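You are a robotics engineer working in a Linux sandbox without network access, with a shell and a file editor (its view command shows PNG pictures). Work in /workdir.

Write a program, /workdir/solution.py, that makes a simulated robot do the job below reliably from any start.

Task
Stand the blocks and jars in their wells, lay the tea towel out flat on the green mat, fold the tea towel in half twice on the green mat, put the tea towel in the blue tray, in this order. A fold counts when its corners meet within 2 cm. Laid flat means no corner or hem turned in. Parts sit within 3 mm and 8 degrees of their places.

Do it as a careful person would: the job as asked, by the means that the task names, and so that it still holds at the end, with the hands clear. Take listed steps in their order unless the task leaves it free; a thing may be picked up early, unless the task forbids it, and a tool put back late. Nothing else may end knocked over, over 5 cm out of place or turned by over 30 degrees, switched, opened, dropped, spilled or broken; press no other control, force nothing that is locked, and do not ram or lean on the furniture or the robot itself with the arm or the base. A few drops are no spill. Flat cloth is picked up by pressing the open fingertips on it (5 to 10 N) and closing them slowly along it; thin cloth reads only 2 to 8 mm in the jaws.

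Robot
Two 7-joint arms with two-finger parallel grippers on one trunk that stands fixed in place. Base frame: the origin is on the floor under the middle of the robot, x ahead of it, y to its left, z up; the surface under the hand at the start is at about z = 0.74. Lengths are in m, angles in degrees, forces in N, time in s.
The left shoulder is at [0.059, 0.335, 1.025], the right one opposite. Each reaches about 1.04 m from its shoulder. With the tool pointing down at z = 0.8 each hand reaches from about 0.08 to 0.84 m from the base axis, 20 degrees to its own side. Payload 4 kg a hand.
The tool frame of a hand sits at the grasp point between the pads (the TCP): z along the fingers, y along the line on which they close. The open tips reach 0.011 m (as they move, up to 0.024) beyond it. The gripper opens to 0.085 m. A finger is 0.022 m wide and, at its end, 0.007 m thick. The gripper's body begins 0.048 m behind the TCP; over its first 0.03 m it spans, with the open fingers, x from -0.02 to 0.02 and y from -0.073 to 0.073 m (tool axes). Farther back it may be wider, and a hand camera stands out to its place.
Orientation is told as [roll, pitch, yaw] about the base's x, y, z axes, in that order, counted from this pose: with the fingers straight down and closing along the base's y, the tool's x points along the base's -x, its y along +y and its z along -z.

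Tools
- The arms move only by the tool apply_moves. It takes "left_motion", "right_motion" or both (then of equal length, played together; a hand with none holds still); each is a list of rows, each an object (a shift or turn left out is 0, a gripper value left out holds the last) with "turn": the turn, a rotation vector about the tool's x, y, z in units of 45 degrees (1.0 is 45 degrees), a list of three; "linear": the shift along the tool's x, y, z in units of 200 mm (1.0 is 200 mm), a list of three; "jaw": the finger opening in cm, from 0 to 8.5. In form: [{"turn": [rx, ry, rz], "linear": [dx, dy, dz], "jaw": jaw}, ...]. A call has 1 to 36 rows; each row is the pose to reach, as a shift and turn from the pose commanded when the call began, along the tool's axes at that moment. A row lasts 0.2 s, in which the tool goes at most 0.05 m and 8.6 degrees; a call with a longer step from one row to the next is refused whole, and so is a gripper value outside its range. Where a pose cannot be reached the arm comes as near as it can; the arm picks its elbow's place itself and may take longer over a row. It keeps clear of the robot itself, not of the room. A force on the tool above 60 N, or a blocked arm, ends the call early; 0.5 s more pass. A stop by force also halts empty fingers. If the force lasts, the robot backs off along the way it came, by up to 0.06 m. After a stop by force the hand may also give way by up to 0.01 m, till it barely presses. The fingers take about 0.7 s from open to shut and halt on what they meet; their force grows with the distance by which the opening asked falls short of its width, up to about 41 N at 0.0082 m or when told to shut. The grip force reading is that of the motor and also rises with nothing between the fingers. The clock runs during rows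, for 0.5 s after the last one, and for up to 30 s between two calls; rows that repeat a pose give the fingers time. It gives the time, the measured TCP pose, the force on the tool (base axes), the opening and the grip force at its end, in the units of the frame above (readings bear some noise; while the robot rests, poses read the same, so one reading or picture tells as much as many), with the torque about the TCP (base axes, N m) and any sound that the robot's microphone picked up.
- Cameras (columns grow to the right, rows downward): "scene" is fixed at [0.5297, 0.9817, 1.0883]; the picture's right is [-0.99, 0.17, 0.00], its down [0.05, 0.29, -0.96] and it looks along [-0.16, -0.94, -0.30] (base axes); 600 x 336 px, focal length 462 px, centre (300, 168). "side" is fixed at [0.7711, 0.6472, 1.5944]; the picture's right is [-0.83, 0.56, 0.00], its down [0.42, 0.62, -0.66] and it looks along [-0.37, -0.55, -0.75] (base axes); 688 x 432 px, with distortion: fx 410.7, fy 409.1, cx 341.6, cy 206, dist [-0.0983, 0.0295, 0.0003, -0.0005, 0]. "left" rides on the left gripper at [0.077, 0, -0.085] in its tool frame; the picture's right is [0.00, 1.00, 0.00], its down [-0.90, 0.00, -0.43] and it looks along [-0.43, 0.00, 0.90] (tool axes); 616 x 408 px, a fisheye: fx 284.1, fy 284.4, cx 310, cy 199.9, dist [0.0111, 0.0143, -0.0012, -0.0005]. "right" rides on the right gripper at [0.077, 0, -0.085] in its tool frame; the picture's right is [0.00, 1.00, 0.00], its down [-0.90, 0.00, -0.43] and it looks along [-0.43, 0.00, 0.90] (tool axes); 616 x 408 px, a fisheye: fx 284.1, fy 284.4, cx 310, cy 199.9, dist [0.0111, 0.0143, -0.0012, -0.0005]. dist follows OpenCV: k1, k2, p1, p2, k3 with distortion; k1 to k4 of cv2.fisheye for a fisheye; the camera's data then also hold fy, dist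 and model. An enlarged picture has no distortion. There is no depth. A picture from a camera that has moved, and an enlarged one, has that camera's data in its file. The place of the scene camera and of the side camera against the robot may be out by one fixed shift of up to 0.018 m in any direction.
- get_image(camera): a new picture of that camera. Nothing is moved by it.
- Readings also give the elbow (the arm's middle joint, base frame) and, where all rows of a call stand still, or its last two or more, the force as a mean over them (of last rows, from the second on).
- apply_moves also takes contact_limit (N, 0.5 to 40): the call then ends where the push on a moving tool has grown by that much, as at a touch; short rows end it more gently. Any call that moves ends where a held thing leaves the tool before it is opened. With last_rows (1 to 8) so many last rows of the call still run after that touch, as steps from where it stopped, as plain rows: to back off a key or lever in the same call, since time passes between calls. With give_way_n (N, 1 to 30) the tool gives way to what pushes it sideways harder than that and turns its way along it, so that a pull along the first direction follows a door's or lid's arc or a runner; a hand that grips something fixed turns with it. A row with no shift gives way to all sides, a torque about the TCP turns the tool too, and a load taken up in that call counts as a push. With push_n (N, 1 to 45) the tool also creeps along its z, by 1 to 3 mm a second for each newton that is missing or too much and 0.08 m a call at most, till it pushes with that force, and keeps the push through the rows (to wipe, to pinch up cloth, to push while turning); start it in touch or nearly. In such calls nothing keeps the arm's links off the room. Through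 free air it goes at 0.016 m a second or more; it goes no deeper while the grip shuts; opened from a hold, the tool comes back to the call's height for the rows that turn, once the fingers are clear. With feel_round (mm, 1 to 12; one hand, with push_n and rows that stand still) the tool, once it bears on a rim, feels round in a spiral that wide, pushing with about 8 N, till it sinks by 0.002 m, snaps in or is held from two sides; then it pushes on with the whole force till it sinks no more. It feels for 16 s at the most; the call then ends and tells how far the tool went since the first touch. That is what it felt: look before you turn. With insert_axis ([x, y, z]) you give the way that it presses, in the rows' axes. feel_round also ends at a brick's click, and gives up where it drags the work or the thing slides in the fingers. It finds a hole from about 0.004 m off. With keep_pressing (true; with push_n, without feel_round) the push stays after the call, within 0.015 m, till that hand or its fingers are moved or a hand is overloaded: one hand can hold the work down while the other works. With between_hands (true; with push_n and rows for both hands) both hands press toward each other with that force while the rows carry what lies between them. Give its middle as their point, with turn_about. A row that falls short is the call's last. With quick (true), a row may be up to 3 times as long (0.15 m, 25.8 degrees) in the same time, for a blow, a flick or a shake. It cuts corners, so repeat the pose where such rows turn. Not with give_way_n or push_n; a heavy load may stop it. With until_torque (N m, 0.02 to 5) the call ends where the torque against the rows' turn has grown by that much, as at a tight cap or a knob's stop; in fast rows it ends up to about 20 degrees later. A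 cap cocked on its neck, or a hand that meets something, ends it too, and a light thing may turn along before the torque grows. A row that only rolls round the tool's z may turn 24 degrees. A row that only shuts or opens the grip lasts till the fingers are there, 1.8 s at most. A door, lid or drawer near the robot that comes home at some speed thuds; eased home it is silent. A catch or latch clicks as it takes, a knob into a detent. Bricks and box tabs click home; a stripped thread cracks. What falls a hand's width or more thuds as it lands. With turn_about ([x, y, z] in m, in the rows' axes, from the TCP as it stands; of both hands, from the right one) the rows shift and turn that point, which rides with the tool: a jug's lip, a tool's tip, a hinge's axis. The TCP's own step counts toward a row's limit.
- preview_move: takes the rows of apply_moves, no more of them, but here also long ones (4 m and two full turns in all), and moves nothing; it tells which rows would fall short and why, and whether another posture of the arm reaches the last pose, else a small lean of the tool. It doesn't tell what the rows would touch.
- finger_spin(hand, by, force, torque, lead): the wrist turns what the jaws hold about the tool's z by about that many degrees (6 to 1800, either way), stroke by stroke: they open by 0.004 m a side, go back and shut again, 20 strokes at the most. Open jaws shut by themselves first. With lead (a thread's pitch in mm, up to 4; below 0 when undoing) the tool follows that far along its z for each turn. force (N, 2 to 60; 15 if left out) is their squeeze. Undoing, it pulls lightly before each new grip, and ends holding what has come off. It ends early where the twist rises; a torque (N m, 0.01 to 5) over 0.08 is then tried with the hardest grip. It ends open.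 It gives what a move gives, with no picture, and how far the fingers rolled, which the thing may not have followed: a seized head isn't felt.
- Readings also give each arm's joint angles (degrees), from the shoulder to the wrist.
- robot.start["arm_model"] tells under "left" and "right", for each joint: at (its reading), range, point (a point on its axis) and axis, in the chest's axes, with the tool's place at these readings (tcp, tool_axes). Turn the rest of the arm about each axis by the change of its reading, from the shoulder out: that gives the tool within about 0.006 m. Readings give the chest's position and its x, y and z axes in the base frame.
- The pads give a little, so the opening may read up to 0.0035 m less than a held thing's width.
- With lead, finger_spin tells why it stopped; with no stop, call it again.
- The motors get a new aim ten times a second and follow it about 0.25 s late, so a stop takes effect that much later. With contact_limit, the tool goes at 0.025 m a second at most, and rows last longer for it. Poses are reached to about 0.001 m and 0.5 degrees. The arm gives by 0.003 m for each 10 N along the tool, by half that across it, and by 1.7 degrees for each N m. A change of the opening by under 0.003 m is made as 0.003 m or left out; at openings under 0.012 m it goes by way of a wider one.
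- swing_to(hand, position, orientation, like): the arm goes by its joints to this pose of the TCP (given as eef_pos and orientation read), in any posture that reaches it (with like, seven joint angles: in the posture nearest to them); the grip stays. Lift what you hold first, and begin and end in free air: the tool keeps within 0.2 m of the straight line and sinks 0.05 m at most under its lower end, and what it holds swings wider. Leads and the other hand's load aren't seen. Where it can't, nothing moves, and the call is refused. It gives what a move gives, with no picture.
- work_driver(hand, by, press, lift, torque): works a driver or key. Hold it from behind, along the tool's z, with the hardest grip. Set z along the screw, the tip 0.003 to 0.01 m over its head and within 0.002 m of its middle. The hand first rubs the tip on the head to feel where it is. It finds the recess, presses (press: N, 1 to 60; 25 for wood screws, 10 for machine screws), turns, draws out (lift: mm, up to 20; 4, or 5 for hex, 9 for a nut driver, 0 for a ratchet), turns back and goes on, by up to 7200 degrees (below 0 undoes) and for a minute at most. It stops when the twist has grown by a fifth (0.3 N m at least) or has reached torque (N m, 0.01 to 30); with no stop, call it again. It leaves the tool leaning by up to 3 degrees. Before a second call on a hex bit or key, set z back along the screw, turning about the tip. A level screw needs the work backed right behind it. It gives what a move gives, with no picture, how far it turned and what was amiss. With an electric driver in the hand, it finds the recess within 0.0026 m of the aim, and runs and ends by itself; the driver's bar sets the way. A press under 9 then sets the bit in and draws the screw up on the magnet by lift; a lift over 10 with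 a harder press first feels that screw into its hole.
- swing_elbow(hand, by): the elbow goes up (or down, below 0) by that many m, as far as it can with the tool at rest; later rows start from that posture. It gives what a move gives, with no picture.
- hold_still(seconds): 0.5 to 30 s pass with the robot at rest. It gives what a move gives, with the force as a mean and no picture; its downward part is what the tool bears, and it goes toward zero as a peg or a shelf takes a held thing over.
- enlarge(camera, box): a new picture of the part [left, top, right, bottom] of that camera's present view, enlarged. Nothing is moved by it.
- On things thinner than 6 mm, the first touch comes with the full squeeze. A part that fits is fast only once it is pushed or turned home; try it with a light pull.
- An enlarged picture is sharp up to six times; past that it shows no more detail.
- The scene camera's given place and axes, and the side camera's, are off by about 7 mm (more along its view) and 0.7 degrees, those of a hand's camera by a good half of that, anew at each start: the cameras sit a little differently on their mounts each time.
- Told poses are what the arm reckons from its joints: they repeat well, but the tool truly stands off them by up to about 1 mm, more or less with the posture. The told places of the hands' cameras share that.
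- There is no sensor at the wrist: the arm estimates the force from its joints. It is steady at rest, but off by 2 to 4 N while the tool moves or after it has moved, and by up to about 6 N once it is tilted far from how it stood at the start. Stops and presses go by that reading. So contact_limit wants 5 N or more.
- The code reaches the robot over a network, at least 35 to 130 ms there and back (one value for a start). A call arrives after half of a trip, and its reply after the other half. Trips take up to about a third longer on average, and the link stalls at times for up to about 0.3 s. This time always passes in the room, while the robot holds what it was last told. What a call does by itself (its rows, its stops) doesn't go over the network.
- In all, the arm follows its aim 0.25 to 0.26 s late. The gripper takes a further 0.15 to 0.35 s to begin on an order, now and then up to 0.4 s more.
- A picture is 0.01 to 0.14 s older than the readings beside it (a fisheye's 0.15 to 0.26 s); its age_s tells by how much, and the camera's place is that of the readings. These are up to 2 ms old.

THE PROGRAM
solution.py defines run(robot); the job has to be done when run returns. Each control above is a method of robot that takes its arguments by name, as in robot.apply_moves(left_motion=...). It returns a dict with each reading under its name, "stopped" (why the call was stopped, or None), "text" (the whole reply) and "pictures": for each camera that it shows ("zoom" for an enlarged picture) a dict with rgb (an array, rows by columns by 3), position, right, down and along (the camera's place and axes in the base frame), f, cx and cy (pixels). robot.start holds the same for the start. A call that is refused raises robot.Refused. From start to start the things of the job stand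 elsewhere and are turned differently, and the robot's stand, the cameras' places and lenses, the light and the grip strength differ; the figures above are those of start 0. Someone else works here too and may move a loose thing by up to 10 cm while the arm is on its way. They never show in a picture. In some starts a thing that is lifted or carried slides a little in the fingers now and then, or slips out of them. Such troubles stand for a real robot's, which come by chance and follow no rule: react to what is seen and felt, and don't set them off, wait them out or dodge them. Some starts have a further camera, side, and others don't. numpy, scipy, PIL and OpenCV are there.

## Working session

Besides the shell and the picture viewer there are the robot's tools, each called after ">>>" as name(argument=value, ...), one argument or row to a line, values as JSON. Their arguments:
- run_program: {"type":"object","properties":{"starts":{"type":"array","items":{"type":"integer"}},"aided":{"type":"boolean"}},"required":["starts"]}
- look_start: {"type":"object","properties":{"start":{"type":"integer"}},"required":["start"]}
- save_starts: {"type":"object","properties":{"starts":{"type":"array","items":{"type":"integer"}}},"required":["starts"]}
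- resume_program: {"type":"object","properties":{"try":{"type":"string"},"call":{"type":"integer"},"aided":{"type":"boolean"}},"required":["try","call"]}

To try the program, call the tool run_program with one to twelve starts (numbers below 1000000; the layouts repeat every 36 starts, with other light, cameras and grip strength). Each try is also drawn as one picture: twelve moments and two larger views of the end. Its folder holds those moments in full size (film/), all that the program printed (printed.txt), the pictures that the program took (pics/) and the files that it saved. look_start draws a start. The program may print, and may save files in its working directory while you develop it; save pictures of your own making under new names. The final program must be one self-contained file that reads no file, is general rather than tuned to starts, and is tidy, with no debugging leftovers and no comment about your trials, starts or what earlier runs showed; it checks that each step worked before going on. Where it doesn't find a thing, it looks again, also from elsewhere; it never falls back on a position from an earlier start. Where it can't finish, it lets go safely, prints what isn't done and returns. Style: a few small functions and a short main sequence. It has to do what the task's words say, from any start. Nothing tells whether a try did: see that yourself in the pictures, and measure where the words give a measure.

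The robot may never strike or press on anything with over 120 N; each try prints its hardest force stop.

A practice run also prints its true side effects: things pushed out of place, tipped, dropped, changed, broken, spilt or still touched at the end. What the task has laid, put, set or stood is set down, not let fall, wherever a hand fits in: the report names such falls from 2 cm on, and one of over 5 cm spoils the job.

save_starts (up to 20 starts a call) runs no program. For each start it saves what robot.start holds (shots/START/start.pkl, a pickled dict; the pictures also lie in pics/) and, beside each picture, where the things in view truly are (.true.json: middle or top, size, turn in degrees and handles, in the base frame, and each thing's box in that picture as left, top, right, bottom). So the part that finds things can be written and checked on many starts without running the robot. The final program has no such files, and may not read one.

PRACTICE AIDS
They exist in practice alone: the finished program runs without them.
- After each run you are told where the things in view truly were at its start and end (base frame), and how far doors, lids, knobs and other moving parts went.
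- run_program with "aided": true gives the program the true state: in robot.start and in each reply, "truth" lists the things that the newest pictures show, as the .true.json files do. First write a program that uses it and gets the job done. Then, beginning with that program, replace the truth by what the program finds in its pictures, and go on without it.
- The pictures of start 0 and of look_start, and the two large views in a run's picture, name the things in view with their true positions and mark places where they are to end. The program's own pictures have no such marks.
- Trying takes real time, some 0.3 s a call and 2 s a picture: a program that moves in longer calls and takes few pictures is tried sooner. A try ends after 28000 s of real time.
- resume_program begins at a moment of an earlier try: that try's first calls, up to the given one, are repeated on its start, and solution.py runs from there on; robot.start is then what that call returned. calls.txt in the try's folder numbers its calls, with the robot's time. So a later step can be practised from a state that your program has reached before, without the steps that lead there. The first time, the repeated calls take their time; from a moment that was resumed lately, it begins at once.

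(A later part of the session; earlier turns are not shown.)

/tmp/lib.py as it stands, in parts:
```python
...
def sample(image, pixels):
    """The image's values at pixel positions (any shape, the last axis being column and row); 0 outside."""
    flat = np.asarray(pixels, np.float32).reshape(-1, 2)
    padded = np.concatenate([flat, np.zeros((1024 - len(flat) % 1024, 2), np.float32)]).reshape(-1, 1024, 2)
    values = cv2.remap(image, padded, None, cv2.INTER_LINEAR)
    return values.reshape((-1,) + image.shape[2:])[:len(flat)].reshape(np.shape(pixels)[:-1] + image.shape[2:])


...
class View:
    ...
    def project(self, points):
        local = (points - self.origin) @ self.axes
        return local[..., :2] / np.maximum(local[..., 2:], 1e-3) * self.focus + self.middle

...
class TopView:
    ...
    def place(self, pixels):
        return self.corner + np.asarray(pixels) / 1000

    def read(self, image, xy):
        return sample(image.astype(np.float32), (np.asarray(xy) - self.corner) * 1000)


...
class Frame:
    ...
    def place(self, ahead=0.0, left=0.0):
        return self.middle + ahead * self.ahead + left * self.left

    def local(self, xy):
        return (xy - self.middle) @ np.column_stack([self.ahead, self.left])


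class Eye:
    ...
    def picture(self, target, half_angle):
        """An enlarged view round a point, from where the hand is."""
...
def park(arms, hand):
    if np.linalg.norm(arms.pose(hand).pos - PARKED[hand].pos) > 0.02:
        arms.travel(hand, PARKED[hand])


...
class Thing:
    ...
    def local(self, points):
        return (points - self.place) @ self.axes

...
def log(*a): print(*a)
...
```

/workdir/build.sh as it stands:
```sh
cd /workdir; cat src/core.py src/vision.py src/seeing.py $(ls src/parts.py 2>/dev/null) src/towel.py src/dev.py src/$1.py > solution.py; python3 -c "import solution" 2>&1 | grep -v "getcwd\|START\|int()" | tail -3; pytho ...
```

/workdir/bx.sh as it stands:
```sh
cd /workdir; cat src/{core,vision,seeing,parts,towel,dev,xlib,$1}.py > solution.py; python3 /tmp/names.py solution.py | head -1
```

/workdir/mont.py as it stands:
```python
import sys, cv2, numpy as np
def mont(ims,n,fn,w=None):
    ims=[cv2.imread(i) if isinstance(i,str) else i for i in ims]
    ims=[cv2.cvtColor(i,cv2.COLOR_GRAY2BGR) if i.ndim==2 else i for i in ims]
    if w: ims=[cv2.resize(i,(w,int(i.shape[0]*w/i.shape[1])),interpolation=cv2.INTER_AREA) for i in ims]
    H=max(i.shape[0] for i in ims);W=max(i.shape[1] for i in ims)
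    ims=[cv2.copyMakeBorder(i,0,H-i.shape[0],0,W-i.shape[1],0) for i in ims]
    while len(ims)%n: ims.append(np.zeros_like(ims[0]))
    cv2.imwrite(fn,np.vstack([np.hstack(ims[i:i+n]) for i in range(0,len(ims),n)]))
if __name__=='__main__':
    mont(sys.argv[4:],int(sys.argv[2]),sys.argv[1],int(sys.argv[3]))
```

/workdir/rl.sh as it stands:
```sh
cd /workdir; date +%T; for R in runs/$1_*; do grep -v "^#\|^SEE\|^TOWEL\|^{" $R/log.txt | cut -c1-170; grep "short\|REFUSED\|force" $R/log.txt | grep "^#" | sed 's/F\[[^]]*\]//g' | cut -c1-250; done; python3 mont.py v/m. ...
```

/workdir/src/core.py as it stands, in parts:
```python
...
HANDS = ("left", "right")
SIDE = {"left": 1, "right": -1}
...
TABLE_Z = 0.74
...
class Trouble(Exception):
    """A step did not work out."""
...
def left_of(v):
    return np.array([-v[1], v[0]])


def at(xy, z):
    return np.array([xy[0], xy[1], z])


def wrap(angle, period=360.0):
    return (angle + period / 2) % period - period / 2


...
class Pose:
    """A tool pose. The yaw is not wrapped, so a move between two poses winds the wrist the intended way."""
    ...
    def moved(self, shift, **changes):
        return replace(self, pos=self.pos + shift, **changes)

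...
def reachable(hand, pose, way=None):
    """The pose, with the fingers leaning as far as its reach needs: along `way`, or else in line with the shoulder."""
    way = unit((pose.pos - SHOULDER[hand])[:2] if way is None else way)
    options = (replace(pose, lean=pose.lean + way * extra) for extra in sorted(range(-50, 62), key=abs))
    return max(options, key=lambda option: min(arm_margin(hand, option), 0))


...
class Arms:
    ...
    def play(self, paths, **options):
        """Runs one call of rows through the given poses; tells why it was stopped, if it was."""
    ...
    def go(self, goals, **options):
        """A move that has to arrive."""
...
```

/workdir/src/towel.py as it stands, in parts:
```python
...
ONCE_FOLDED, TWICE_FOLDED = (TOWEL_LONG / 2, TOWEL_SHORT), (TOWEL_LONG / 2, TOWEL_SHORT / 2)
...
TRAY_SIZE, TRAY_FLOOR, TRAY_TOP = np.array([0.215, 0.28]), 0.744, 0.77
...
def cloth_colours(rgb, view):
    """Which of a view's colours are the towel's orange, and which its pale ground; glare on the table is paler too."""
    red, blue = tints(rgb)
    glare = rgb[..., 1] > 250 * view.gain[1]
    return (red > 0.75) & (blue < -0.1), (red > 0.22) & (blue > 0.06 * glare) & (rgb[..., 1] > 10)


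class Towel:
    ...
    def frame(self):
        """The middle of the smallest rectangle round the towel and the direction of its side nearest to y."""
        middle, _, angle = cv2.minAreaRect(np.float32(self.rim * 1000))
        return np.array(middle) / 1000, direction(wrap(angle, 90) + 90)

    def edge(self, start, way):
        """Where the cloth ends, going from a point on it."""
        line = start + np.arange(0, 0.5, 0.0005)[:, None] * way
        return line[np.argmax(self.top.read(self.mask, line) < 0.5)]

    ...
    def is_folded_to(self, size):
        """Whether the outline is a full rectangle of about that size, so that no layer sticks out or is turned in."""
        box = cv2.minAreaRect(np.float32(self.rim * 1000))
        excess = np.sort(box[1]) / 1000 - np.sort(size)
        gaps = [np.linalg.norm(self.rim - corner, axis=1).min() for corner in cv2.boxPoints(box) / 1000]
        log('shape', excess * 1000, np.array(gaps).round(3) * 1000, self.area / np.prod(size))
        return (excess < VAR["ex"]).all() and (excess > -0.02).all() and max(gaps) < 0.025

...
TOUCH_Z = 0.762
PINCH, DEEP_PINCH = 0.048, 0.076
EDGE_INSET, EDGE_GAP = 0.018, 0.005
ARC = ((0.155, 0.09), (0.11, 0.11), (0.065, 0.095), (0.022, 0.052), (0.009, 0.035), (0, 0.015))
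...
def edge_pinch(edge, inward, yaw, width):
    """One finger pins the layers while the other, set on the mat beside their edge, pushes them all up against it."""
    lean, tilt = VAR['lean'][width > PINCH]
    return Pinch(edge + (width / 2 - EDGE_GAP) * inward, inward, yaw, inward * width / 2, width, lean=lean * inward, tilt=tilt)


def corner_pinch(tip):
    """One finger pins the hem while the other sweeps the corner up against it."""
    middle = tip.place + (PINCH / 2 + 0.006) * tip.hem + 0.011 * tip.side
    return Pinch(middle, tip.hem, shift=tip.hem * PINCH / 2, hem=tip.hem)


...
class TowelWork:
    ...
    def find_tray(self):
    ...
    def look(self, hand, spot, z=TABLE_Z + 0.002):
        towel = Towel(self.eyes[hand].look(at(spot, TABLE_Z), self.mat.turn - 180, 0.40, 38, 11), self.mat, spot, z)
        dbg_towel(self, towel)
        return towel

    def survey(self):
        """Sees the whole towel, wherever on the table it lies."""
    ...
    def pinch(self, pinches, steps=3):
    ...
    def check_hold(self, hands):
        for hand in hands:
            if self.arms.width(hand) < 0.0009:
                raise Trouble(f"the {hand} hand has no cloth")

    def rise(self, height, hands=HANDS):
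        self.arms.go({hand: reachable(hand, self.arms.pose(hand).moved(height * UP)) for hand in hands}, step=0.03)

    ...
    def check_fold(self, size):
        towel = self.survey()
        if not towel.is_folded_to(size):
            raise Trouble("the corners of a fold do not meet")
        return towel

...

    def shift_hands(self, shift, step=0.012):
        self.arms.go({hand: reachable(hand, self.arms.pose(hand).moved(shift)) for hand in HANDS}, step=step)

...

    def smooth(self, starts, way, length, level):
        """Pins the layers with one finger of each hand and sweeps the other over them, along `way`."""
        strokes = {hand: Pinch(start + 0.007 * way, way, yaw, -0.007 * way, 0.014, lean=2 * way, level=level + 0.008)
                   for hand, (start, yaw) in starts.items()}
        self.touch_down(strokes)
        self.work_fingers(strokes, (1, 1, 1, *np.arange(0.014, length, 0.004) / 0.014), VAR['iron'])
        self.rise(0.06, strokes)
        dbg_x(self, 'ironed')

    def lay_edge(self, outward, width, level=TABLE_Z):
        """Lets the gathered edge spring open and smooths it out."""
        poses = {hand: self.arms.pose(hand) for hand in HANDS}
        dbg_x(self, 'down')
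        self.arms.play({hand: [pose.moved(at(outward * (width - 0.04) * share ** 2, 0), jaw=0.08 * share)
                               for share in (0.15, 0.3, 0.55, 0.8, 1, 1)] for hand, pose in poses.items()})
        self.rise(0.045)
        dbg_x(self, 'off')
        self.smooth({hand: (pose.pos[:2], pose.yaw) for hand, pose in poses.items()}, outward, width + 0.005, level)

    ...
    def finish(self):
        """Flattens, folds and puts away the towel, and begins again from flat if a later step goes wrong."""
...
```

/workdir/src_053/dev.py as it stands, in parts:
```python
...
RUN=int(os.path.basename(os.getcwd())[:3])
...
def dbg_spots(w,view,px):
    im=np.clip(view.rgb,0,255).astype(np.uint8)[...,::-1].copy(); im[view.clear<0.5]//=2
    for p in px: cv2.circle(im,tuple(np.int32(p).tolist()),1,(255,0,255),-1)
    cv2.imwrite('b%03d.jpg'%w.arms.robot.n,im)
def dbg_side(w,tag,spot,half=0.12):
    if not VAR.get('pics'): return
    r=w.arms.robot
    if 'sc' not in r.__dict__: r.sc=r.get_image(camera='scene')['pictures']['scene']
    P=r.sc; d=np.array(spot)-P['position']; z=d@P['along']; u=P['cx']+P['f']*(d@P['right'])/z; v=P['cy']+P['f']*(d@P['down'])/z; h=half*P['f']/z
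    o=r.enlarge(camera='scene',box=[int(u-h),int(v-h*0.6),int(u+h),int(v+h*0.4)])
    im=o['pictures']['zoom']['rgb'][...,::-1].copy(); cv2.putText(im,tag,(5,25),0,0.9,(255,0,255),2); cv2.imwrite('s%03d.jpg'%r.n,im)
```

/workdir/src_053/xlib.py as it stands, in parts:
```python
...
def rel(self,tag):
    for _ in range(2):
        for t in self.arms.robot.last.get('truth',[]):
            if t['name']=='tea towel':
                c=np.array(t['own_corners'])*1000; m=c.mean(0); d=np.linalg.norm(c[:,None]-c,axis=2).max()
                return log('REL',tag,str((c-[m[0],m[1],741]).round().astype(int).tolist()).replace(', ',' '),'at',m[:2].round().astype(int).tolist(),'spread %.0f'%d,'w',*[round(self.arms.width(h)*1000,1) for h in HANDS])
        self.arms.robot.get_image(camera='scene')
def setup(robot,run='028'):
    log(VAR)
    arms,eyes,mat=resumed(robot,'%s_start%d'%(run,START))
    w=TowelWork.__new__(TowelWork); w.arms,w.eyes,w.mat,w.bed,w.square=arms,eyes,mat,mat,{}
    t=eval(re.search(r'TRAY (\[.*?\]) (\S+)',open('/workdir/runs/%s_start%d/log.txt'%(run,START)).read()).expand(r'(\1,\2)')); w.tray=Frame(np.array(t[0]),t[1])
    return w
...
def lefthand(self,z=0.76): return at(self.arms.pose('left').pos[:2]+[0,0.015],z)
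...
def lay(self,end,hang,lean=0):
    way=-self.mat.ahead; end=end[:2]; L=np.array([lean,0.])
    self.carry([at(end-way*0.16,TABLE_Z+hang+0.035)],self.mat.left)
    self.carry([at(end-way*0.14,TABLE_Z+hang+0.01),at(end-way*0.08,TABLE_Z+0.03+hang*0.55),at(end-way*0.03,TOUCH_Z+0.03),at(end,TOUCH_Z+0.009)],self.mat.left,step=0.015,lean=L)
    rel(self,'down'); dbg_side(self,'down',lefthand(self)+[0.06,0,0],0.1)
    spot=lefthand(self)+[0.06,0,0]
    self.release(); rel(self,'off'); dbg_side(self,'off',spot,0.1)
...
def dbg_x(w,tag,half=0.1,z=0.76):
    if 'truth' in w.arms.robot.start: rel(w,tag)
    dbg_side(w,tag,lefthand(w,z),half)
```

```bash
cd /workdir && grep -A22 "def into_tray" src/towel_zig.bak | cut -c1-170; for R in runs/044_*; do echo "${R##*start} $(sed -n '/== FOLD1/,$p' $R/log.txt | grep '^TOWEL\|^==\|TROUB' | sed 's/^TOWEL //; s/|.*//; s/\]\] .*/]]/' | cut -c1-75 | tr '\n' ' ')"; done | cut -c1-420
```

```text
    def into_tray(self, towel):
        """Carries the folded towel hanging from its crease and lays it in the tray, its open edge first."""
        def over(ahead, height):
            return at(self.tray.place(ahead), TOUCH_Z + 0.012 + height)

        self.lift_edge(towel, TWICE_FOLDED, -1)
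        self.rise(0.12)
        self.carry([over(0.086, 0.18)], self.tray.left)
        views = [self.eyes[hand].picture(at(self.tray.place(0.05, SIDE[hand] * 0.1), TRAY_TOP), 38) for hand in HANDS]
        seen = tray_in(views, self.tray.middle)
        if seen and np.linalg.norm(seen.middle - self.tray.middle) > 0.012:
            self.tray = seen
            self.carry([over(0.086, 0.18)], self.tray.left)
        self.carry([over(0.086, 0.135), *np.linspace(over(0.02, 0.105), over(-0.055, 0), 4)], self.tray.left, step=0.015)
        log('laid', *[self.arms.pose(hand).lean for hand in HANDS])
        dbg_now(self, 'tdown')
        self.release()
        park(self.arms, "left")
        towel = self.look("right", self.tray.middle, TABLE_Z + 0.012)
        if max(map(self.gap_to_tray, towel.rim)) > 0 or not towel.is_folded_to(TWICE_FOLDED):
            raise Trouble("the towel does not lie folded in the tray")

    def finish(self):
253 == FOLD1 [[455 192 818] [429 143 778] [578 124 741] [562 189 741]] [[574 183 741] [517 143 744] [578 124 741] [562 189 741]] TROUBLE the corners of a fold do not meet 
261 == FOLD1 [[561 175 741] [544 185 741] [454 171 820] [469 159 810]] [[561 176 741] [544 185 741] [576 169 742] [574 168 743]] == FOLD2 [[382 -225 745] [375 -123 745] [430 -139 745] [389 -235 745]] == DONE 
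262 == FOLD1 [[481 88 819] [483 94 825] [577 104 741] [592 88 751]] [[617 74 741] [614 81 749] [577 104 741] [592 89 750]] == FOLD2 [[584 -358 745] [547 -269 745] [524 -235 749] [562 -341 746]] TROUBLE the towel does not lie folded in the tray 
273 
274 
278 == FOLD1 [[727 144 741] [735 150 741] [423 147 742] [455 101 741]] [[481 154 817] [482 153 819] [568 178 750] [596 148 749]] [[582 173 746] [590 177 741] [581 180 749] [608 148 741]] == FOLD2 [[537 -124 745] [539 -110 745] [533 -118 745] [567 -150 745]] TROUBLE the towel does not lie folded in the tray 
281 == FOLD1 [[595 89 749] [577 93 749] [482 94 823] [482 87 816]] [[596 89 742] [581 95 741] [618 79 743] [619 75 741]] == FOLD2 [[554 -207 745] [499 -203 746] [575 -224 746] [573 -224 745]] == DONE 
283 == FOLD1 [[481 89 840] [480 85 851] [571 117 749] [595 85 741]] [[584 112 755] [591 107 764] [580 118 747] [602 84 741]] == FOLD2 [[523 -397 745] [483 -302 750] [475 -298 745] [498 -383 745]] TROUBLE the towel does not lie folded in the tray 
284 == FOLD1 [[476 -63 759] [485 154 835] [586 156 741] [641 88 741]] [[484 -66 754] [592 145 746] [586 156 741] [641 89 741]] TROUBLE the corners of a fold do not meet 
285 == FOLD1 [[481 88 817] [495 69 798] [546 100 742] [589 74 741]] [[578 66 747] [588 43 743] [546 97 742] [593 76 741]] TROUBLE the corners of a fold do not meet 
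287 == FOLD1 [[454 111 821] [453 110 834] [555 122 741] [563 111 741]] [[562 113 749] [558 115 749] [557 122 741] [565 111 741]] == FOLD2 [[420 -185 747] [401 -180 752] [407 -176 745] [417 -187 745]] == DONE 
292 
```

```bash
cd /workdir && cp src/towel.py src/towel_open.bak && python3 - <<'E'
s=open('src/towel.py').read()
a=s.index('    def shift_hands('); b=s.index('    def smooth(')
s=s[:a]+'''    def shift(self, hands, by):
        self.arms.go({hand: reachable(hand, self.arms.pose(hand).moved(by)) for hand in hands}, step=0.012)

    def is_left_behind(self, hand, outward):
        """Whether cloth still lies on the mat where the fingers have just peeled an edge up."""
        below = self.arms.pose(hand).pos[:2]
        spots = [at(below + out * outward + aside * left_of(outward), TABLE_Z)
                 for out, aside in product(np.linspace(0.038, 0.056, 7), np.linspace(-0.012, 0.012, 9))]
        view = self.eyes[hand].picture(spots[0], 20)
        pixels = view.project(np.array(spots))
        colours = sample(cv2.GaussianBlur(view.rgb, (0, 0), 1.5), pixels[sample(view.clear, pixels) > 0.5])
        dbg_spots(self, view, pixels)
        log('behind', hand, len(colours), np.any(cloth_colours(colours, view), axis=0).sum(), self.arms.width(hand))
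        return np.any(cloth_colours(colours, view), axis=0).sum() > 0.3 * max(len(colours), 10)

'''+s[b:]
a=s.index('    def lay_edge('); b=s.index('    def finish(')
s=s[:a]+'''    def lay_edge(self, hands, outward, width, level=TABLE_Z):
        """Lets the gathered edge spring open and smooths it out."""
        poses = {hand: self.arms.pose(hand) for hand in hands}
        dbg_x(self, 'down')
        self.arms.play({hand: [pose.moved(at(outward * (width - 0.036) * 0.7 * share ** 2, 0), jaw=0.08 * share)
                               for share in (0.15, 0.3, 0.55, 0.8, 1, 1)] for hand, pose in poses.items()})
        self.rise(0.045, hands)
        dbg_x(self, 'off')
        self.smooth({hand: (pose.pos[:2], pose.yaw) for hand, pose in poses.items()}, outward, 0.03 + width / 2, level)

    def lift_edge(self, towel, size, pinches_on):
        """Peels up all layers of an edge, and tries again if one stays behind; gives the towel as it lay."""
        for _ in range(3):
            pinches = pinches_on(towel)
            outward, width = -pinches["right"].way, pinches["right"].width
            self.pinch(pinches, round(width / 0.0038))
            dbg_x(self, 'pinched', 0.06)
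            self.shift(pinches, at(-0.035 * outward, 0.05))
            if not any([self.is_left_behind(hand, outward) for hand in pinches]):
                return towel
            dbg_x(self, 'missed')
            self.shift(pinches, at(0.04 * outward, -0.042))
            self.lay_edge(pinches, outward, width)
            towel = self.check_fold(size)
        raise Trouble("the layers of the towel could not be picked up together")

    def fold_again(self, towel):
        """Takes the far edge of the once folded towel over in an arc and lays it on the near edge."""
        towel = self.lift_edge(towel, ONCE_FOLDED, pinches_on_far_edge)
        outward, paths = left_of(towel.frame()[1]), {}
        for hand in HANDS:
            pose = self.arms.pose(hand)
            end = towel.edge(pose.pos[:2], outward) - (PINCH + VAR['short']) * outward
            lean = pose.lean - (pose.lean @ outward) * outward
            paths[hand] = [reachable(hand, Pose(at(end - back * outward, TOUCH_Z + height), pose.yaw, lean)) for back, height in ARC]
        self.arms.go(paths, step=0.015)
        self.check_hold(HANDS)
        self.lay_edge(HANDS, outward, PINCH)
        return self.check_fold(TWICE_FOLDED)

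    def into_tray(self, towel):
        """Draws the folded towel by its closed end over the rim into the tray; the corners trail untouched."""
        park(self.arms, "left")
        towel = self.lift_edge(towel, TWICE_FOLDED, pinch_on_right_edge)
        here = self.arms.pose("right")
        yaw = here.yaw + wrap(self.tray.turn - here.yaw, 180)
        stations = ((self.tray.local(here.pos[:2])[1] - 0.04, 0.085), (0.13, 0.085), (0.03, 0.075), (-0.03, 0.035), (-0.046, 0.02))
        path = [reachable("right", Pose(at(self.tray.place(0, left), TOUCH_Z + height), yaw)) for left, height in stations]
        self.arms.go({"right": path[:2]}, step=0.015); dbg_x(self, 'rim', 0.17)
        self.arms.go({"right": path[2:]}, step=0.015)
        self.check_hold(["right"])
        self.lay_edge(["right"], -self.tray.left, DEEP_PINCH, TRAY_FLOOR)
        self.tray = self.find_tray()
        towel = self.look("right", self.tray.middle, TRAY_FLOOR + 0.008)
        if max(map(self.gap_to_tray, towel.rim)) > 0 or not towel.is_folded_to(TWICE_FOLDED):
            raise Trouble("the towel does not lie folded in the tray")

'''+s[b:]
s=s.replace('''def corner_pinch(tip):''','''def pinches_on_far_edge(towel):
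    middle, line = towel.frame()
    outward = -left_of(line)
    ends = {hand: towel.edge(towel.edge(middle, outward) - 0.03 * outward, SIDE[hand] * line) for hand in HANDS}
    return {hand: edge_pinch(towel.edge(ends[hand] - EDGE_INSET * SIDE[hand] * line, outward), -outward, yaw, PINCH)
            for hand, yaw in zip(HANDS, (-90, -270))}


def pinch_on_right_edge(towel):
    middle, line = towel.frame()
    return {"right": edge_pinch(towel.edge(middle, -line), line, -180, DEEP_PINCH)}


def corner_pinch(tip):''')
open('src/towel.py','w').write(s)
s=open('src/xlib.py').read()
s=s.replace("    dbg_side(w,tag,lefthand(w,z),half)","    p=w.arms.pose('left').pos\n    dbg_side(w,tag,lefthand(w,z),half) if p[1]<0.45 else dbg_side(w,tag,at(w.arms.pose('right').pos[:2]+[0,0.06],z),half*1.5)")
open('src/xlib.py','w').write(s)
E
cat > src/e15.py <<'E'
VAR=dict(steps=12,tries=1,ex=0.03,bias=0.002,pics=1,short=0.003,iron=7,lean=((2.3,2),(3,2)))
def run(robot):
    try:
        w=setup(robot); towel=w.survey(); rel(w,'start')
        if RUN in(62,): towel=w.fold_again(towel); w.tray=w.find_tray()
        w.into_tray(towel)
    except Exception as e:
        import traceback; log(traceback.format_exc()[-700:])
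E
bash bx.sh e15; sed -n 158,163p runs/054_start115/calls.txt
```

```text
undefined {}
158 328.2 s enlarge
159 329.8 s swing_to
160 329.9 s enlarge
161 334.3 s swing_to
162 336.0 s swing_to
163 337.3 s apply_moves
```

>>> resume_program(
  try="054_start115",
  call=160,
  aided=true,
)

```text
start 115: the program ran to its end; ended at 429 s after 65 calls; force stops 0; side effects: none; picture: runs/061_start115/film.png
truly, at the start (base frame, m): round printing block middle [0.457, 0.418, 0.769], turned -142.0 degrees; square printing block middle [0.378, 0.557, 0.769], turned -70.0 degrees; oblong printing block middle [0.473, 0.495, 0.769], turned -82.0 degrees; three-sided printing block middle [0.396, 0.446, 0.769], turned 175.0 degrees; six-sided printing block middle [0.463, 0.557, 0.769], turned -78.0 degrees; ink jar middle [0.362, 0.375, 0.752], turned 0.0 degrees; ink jar middle [0.391, 0.494, 0.77], turned -126.0 degrees; tea towel middle [0.542, 0.165, 0.76], its own corners [[0.561, 0.021, 0.741], [0.602, 0.188, 0.741], [0.487, 0.256, 0.741], [0.476, 0.145, 0.741]], 26% lying open; green mat top [0.503, 0.12, 0.74], turned -90.0 degrees; linen tray top [0.437, -0.308, 0.744], turned -90.0 degrees; printing set board middle [0.513, 0.495, 0.748], turned -90.0 degrees; printing block holder middle [0.598, 0.495, 0.758], turned -90.0 degrees
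truly, at the end (base frame, m): round printing block middle [0.457, 0.419, 0.769], turned -142.0 degrees; square printing block middle [0.378, 0.558, 0.769], turned -70.0 degrees; oblong printing block middle [0.473, 0.496, 0.769], turned -82.0 degrees; three-sided printing block middle [0.396, 0.447, 0.769], turned 175.0 degrees; six-sided printing block middle [0.463, 0.558, 0.769], turned -78.0 degrees; ink jar middle [0.36, 0.381, 0.752], turned 0.0 degrees; ink jar middle [0.391, 0.495, 0.77], turned -126.0 degrees; tea towel middle [0.43, -0.336, 0.749], its own corners [[0.343, -0.257, 0.758], [0.342, -0.234, 0.76], [0.341, -0.234, 0.747], [0.349, -0.233, 0.745]], 25% lying open; green mat top [0.503, 0.12, 0.74], turned -90.0 degrees; linen tray top [0.437, -0.308, 0.744], turned -90.0 degrees; printing set board middle [0.513, 0.496, 0.748], turned -90.0 degrees; printing block holder middle [0.598, 0.496, 0.758], turned -90.0 degrees; blue tray middle [0.437, -0.308, 0.755], turned -90.0 degrees
```

```bash
cd /workdir && bash rl.sh 061 3 520
```

```text
03:19:48
REL start [[4 -3 13] [-1 3 14] [-4 3 2] [1 -4 0]] at [343, 172] spread 16 w 85.1 49.6
REL pinched [[2 -8 13] [0 5 14] [-4 5 2] [2 -2 0]] at [336, 176] spread 18 w 85.1 4.8
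behind right 63 36 0.0048
REL missed [[2 -7 13] [-1 5 14] [-4 5 2] [2 -2 0]] at [335, 183] spread 17 w 85.1 4.8
REL down [[2 -9 12] [0 5 14] [-4 5 2] [2 -2 0]] at [342, 182] spread 18 w 85.1 4.8
REL off [[2 -8 13] [0 6 14] [-4 5 2] [2 -2 0]] at [342, 182] spread 18 w 85.1 79.9
REL ironed [[3 -9 13] [-1 5 14] [-3 5 2] [2 -2 0]] at [342, 179] spread 19 w 85.1 66.2
shape [11.3255, 6.0153] [9.0, 15.0, 9.0, 4.0] 1.0202
REL pinched [[2 -9 12] [0 5 14] [-3 5 2] [2 -2 0]] at [344, 182] spread 18 w 85.1 8.5
behind right 63 17 0.0081
REL rim [[2 -9 12] [-2 5 14] [-4 5 2] [2 -1 0]] at [348, -73] spread 18 w 85.1 8.1
REL down [[0 -13 17] [-2 4 18] [-3 5 6] [5 5 4]] at [356, -200] spread 23 w 85.1 8.1
REL off [[0 -13 17] [-2 4 18] [-3 4 6] [4 4 4]] at [356, -200] spread 22 w 85.1 79.9
REL ironed [[-1 -18 17] [-2 6 19] [-3 6 6] [5 6 4]] at [344, -240] spread 28 w 85.1 65.5
TRAY [0.435, -0.3065] 0.0 0.212 0.276
Traceback (most recent call last):
  File "solution.py", line 1979, in run
    w.into_tray(towel)
    ~~~~~~~~~~~^^^^^^^
  File "solution.py", line 1762, in into_tray
    raise Trouble("the towel does not lie folded in the tray")
<run_path>.Trouble: the towel does not lie folded in the tray
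```

View /workdir/v/m.png

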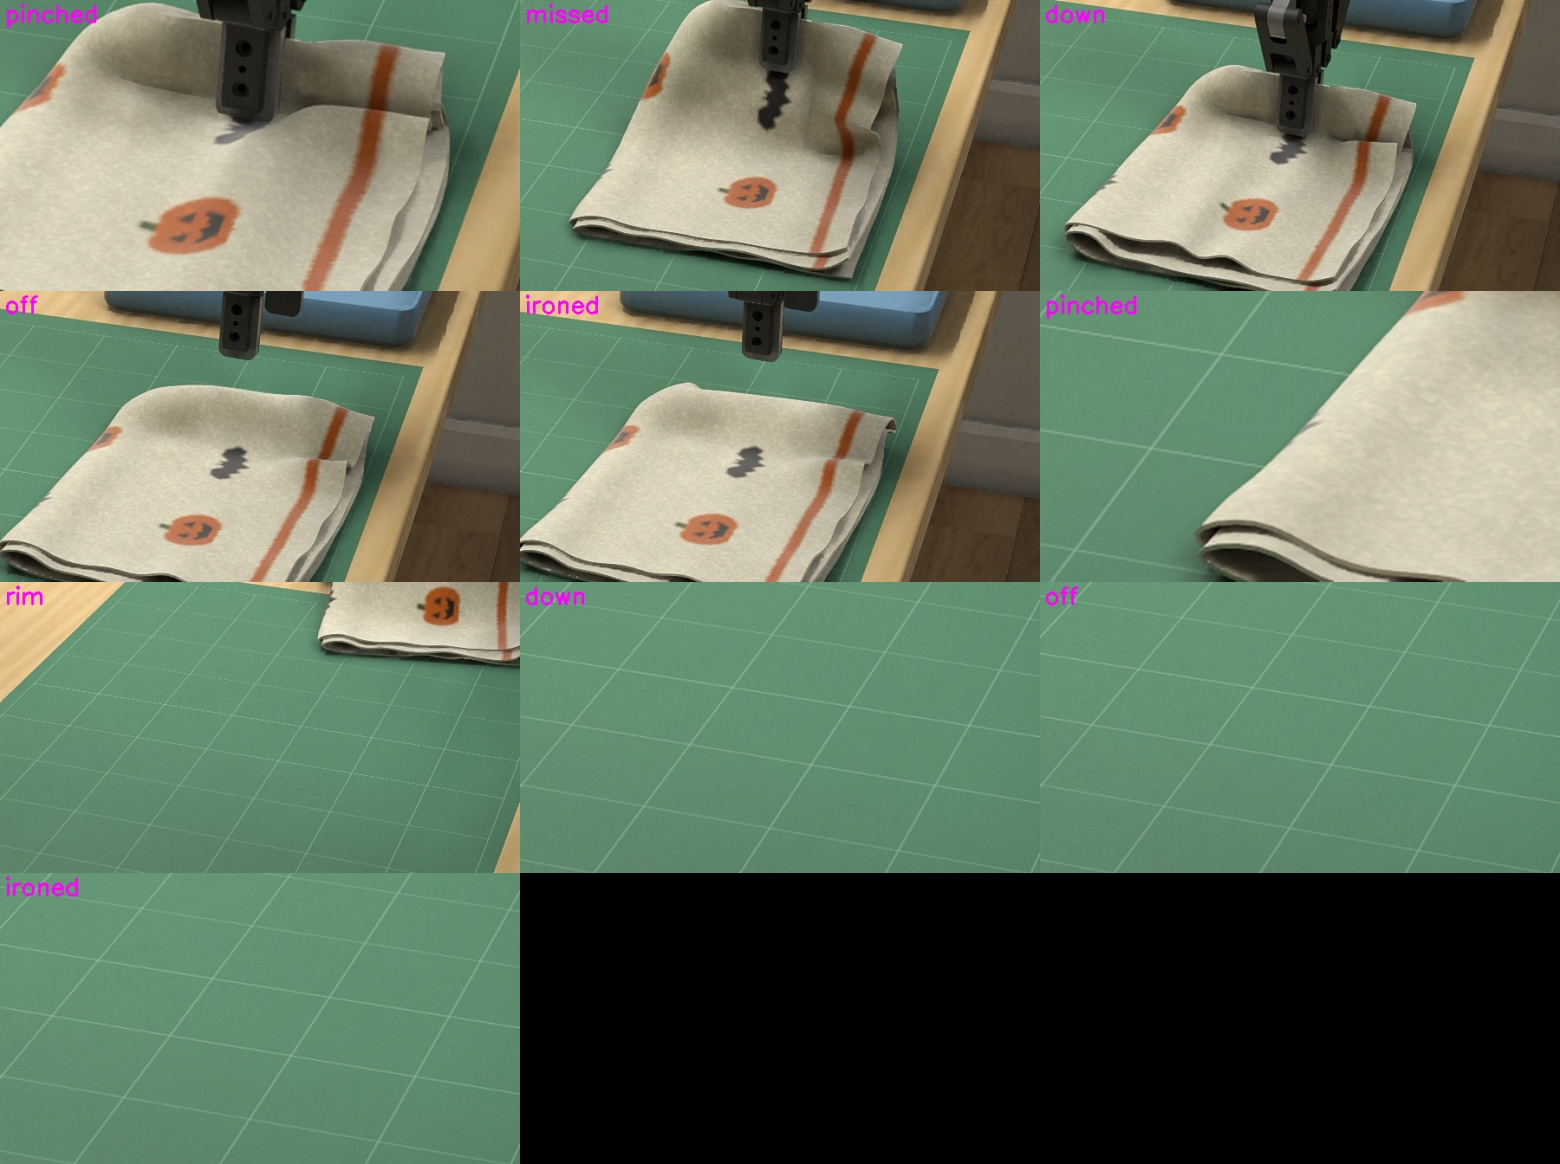

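```bash
cd /workdir && python3 - <<'E'
import cv2,numpy as np,glob
B=[cv2.resize(cv2.imread(f),(390,390)) for f in sorted(glob.glob('runs/061*/b*.jpg'))]
T=sorted(glob.glob('runs/061*/t*.jpg')); print(T)
ims=[cv2.imread(f)[130:520,150:540] for f in (T[-2],T[-1])]
cv2.imwrite('v/m.png',np.hstack(B+ims))
E
```

```text
['runs/061_start115/t005.jpg', 'runs/061_start115/t007.jpg', 'runs/061_start115/t035.jpg', 'runs/061_start115/t065.jpg']
```

View /workdir/v/m.png

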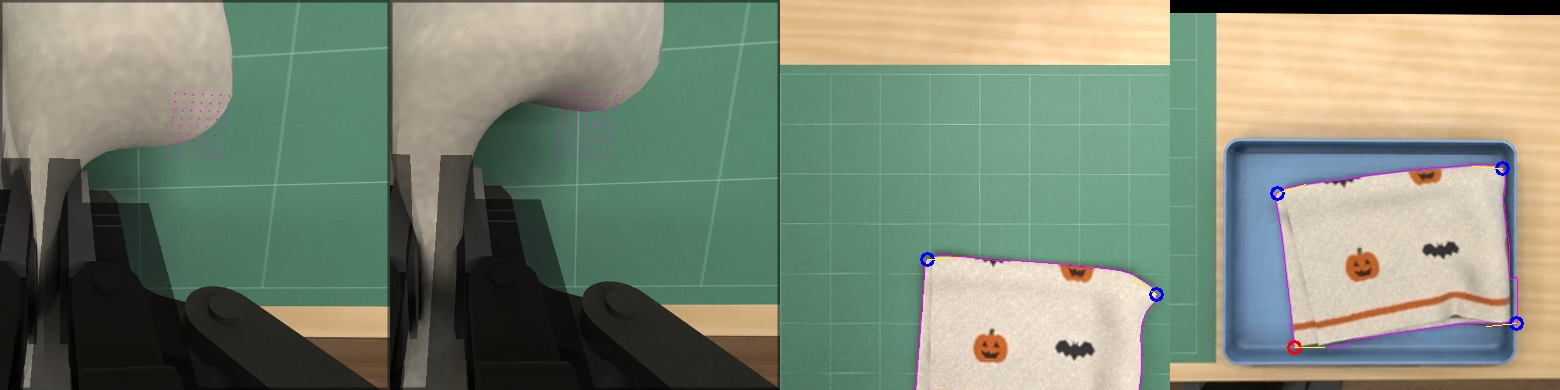

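```bash
cd /workdir && for R in runs/044_* runs/028_*; do python3 - $R <<'E'
import sys,re,numpy as np
L=open(sys.argv[1]+'/log.txt').read()
if '== FLAT' not in L: print(sys.argv[1][5:],'not flat'); sys.exit()
a,b=L.split('== FLAT')[:2]
f=lambda l:np.array(re.findall(r'-?\d+',l.split(']]')[0]),int).reshape(4,3)
c0=f([l for l in a.split('\n') if l.startswith('TOWEL')][-1])
T=[l for l in b.split('== FOLD1')[0].split('\n') if l.startswith('TOWEL')]
if not T: print(sys.argv[1][5:],'none'); sys.exit()
c=f(T[-1]); out=[]
for i,j in ((0,1),(2,3),(1,2),(3,0)):
    if np.linalg.norm(c0[i]-c0[j])>400:
        if c0[i,1]>c0[j,1]: i,j=j,i
        out.append((c0[i,0],(c[i]-c[j]).tolist(),int(c[j,0]-c0[j,0])))
print(sys.argv[1][5:],re.search(r"'bias': ([\d.]+)",L).group(1) if "'bias'" in L else '','mx',int(c0[:,0].mean()),'near,far (right-end minus left-end corner)',[o[1] for o in sorted(out)],re.findall(r'shape (\[.*?\] \[.*?\])',b)[:1])
E
done
```

```text
044_start253 0.007 mx 422 near,far (right-end minus left-end corner) [[-16, -5, 2], [-21, 34, 0]] ['[18.0, 21.0] [3.0, 10.0, 21.0, 19.0]']
044_start261 0.005 mx 400 near,far (right-end minus left-end corner) [[-4, -3, -2], [-5, -5, -1]] ['[6.6299, 11.0914] [1.0, 2.0, 5.0, 7.0]']
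044_start262 0.005 mx 558 near,far (right-end minus left-end corner) [[1, -3, -5], [1, -7, 0]] ['[7.6431, 12.0161] [1.0, 2.0, 5.0, 6.0]']
044_start273 not flat
044_start274 none
044_start278 0.005 mx 560 near,far (right-end minus left-end corner) [[28, -48, -1], [-10, 7, 0]] ['[5.5379, 16.3955] [2.0, 19.0, 9.0, 15.0]']
044_start281 0.007 mx 558 near,far (right-end minus left-end corner) [[4, 9, 0], [4, -5, 0]] ['[4.1971, 8.2436] [8.0, 6.0, 1.0, 5.0]']
044_start283 0.005 mx 494 near,far (right-end minus left-end corner) [[0, -11, 2], [2, -3, -5]] ['[6.0, 9.0] [1.0, 3.0, 6.0, 6.0]']
044_start284 0.007 mx 507 near,far (right-end minus left-end corner) [[11, -37, 0], [4, -32, -14]] ['[-11.9427, 13.1657] [14.0, 6.0, 2.0, 5.0]']
044_start285 0.007 mx 525 near,far (right-end minus left-end corner) [[-17, -26, 1], [-25, 23, -3]] ['[5.6877, 25.6738] [24.0, 9.0, 14.0, 22.0]']
044_start287 0.005 mx 418 near,far (right-end minus left-end corner) [[6, -3, -6], [7, -5, -1]] ['[8.1351, 13.8511] [2.0, 5.0, 6.0, 4.0]']
044_start292 not flat
028_start109 0.003 mx 412 near,far (right-end minus left-end corner) [[9, 0, -1], [10, -5, -1]] ['[5.7112, 13.0342] [5.0, 3.0, 4.0, 8.0]']
028_start112 not flat
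028_start115 0.003 mx 507 near,far (right-end minus left-end corner) [[5, -7, -2], [4, -4, 0]] ['[6.2292, 12.2444] [1.0, 2.0, 4.0, 7.0]']
028_start117 not flat
028_start125 0.003 mx 405 near,far (right-end minus left-end corner) [[8, 0, -1], [6, -7, -4]] ['[6.0, 11.0] [6.0, 2.0, 4.0, 6.0]']
028_start130 none
028_start134 none
028_start137 none
028_start139 0.003 mx 499 near,far (right-end minus left-end corner) [[6, -8, 0], [10, -5, 1]] ['[7.0, 12.0] [2.0, 10.0, 2.0, 2.0]']
028_start140 0.003 mx 497 near,far (right-end minus left-end corner) [[5, -2, -2], [4, -7, 0]] ['[6.0, 10.0] [4.0, 2.0, 3.0, 6.0]']
028_start141 0.003 mx 508 near,far (right-end minus left-end corner) [[8, -5, 0], [7, -3, 1]] ['[7.541, 13.7428] [2.0, 9.0, 2.0, 5.0]']
028_start143 0.004 mx 407 near,far (right-end minus left-end corner) [[8, -7, 0], [8, -1, 0]] ['[7.0, 12.9999] [10.0, 3.0, 3.0, 2.0]']
```

```bash
cd /workdir; ls; ls src; wc -l src/*.py; ls runs | tail -12; cat bx.sh; cat rl.sh
```

```text
build.sh
bx.sh
last.sh
lib.sh
mirror.sh
mm.sh
mont.py
pics
rl.sh
rows.py
runs
sh.sh
shots
solution.py
src
src_053
start0
tl.sh
v
core.py
dev.py
dev0.py
e1.py
e10.py
e11.py
e12.py
e13.py
e14.py
e15.py
e2.py
e3.py
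e4.py
e5.py
e6.py
e7.py
e8.py
e9.py
main.py
off.py
parts.py
parts_v1.py.bak
seeing.py
towel.py
towel_open.bak
towel_v1.py.bak
towel_v2.py.bak
towel_zig.bak
vision.py
x.py
xlib.py
   246 src/core.py
    99 src/dev.py
   107 src/dev0.py
    14 src/e1.py
     6 src/e10.py
     8 src/e11.py
    30 src/e12.py
    36 src/e13.py
    12 src/e14.py
     8 src/e15.py
    28 src/e2.py
    43 src/e3.py
     8 src/e4.py
    17 src/e5.py
    10 src/e6.py
    14 src/e7.py
    32 src/e8.py
    13 src/e9.py
    19 src/main.py
    32 src/off.py
   291 src/parts.py
   332 src/seeing.py
   655 src/towel.py
   257 src/vision.py
    20 src/x.py
    93 src/xlib.py
  2430 total
049_start115
050_start115
051_start115
052_start115
054_start115
055_start115
056_start115
057_start115
058_start115
059_start115
060_start115
061_start115
cd /workdir; cat src/{core,vision,seeing,parts,towel,dev,xlib,$1}.py > solution.py; python3 /tmp/names.py solution.py | head -1
cd /workdir; date +%T; for R in runs/$1_*; do grep -v "^#\|^SEE\|^TOWEL\|^{" $R/log.txt | cut -c1-170; grep "short\|REFUSED\|force" $R/log.txt | grep "^#" | sed 's/F\[[^]]*\]//g' | cut -c1-250; done; python3 mont.py v/m.png ${2:-4} ${3:-390} runs/$1_*/s*.jpg
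```

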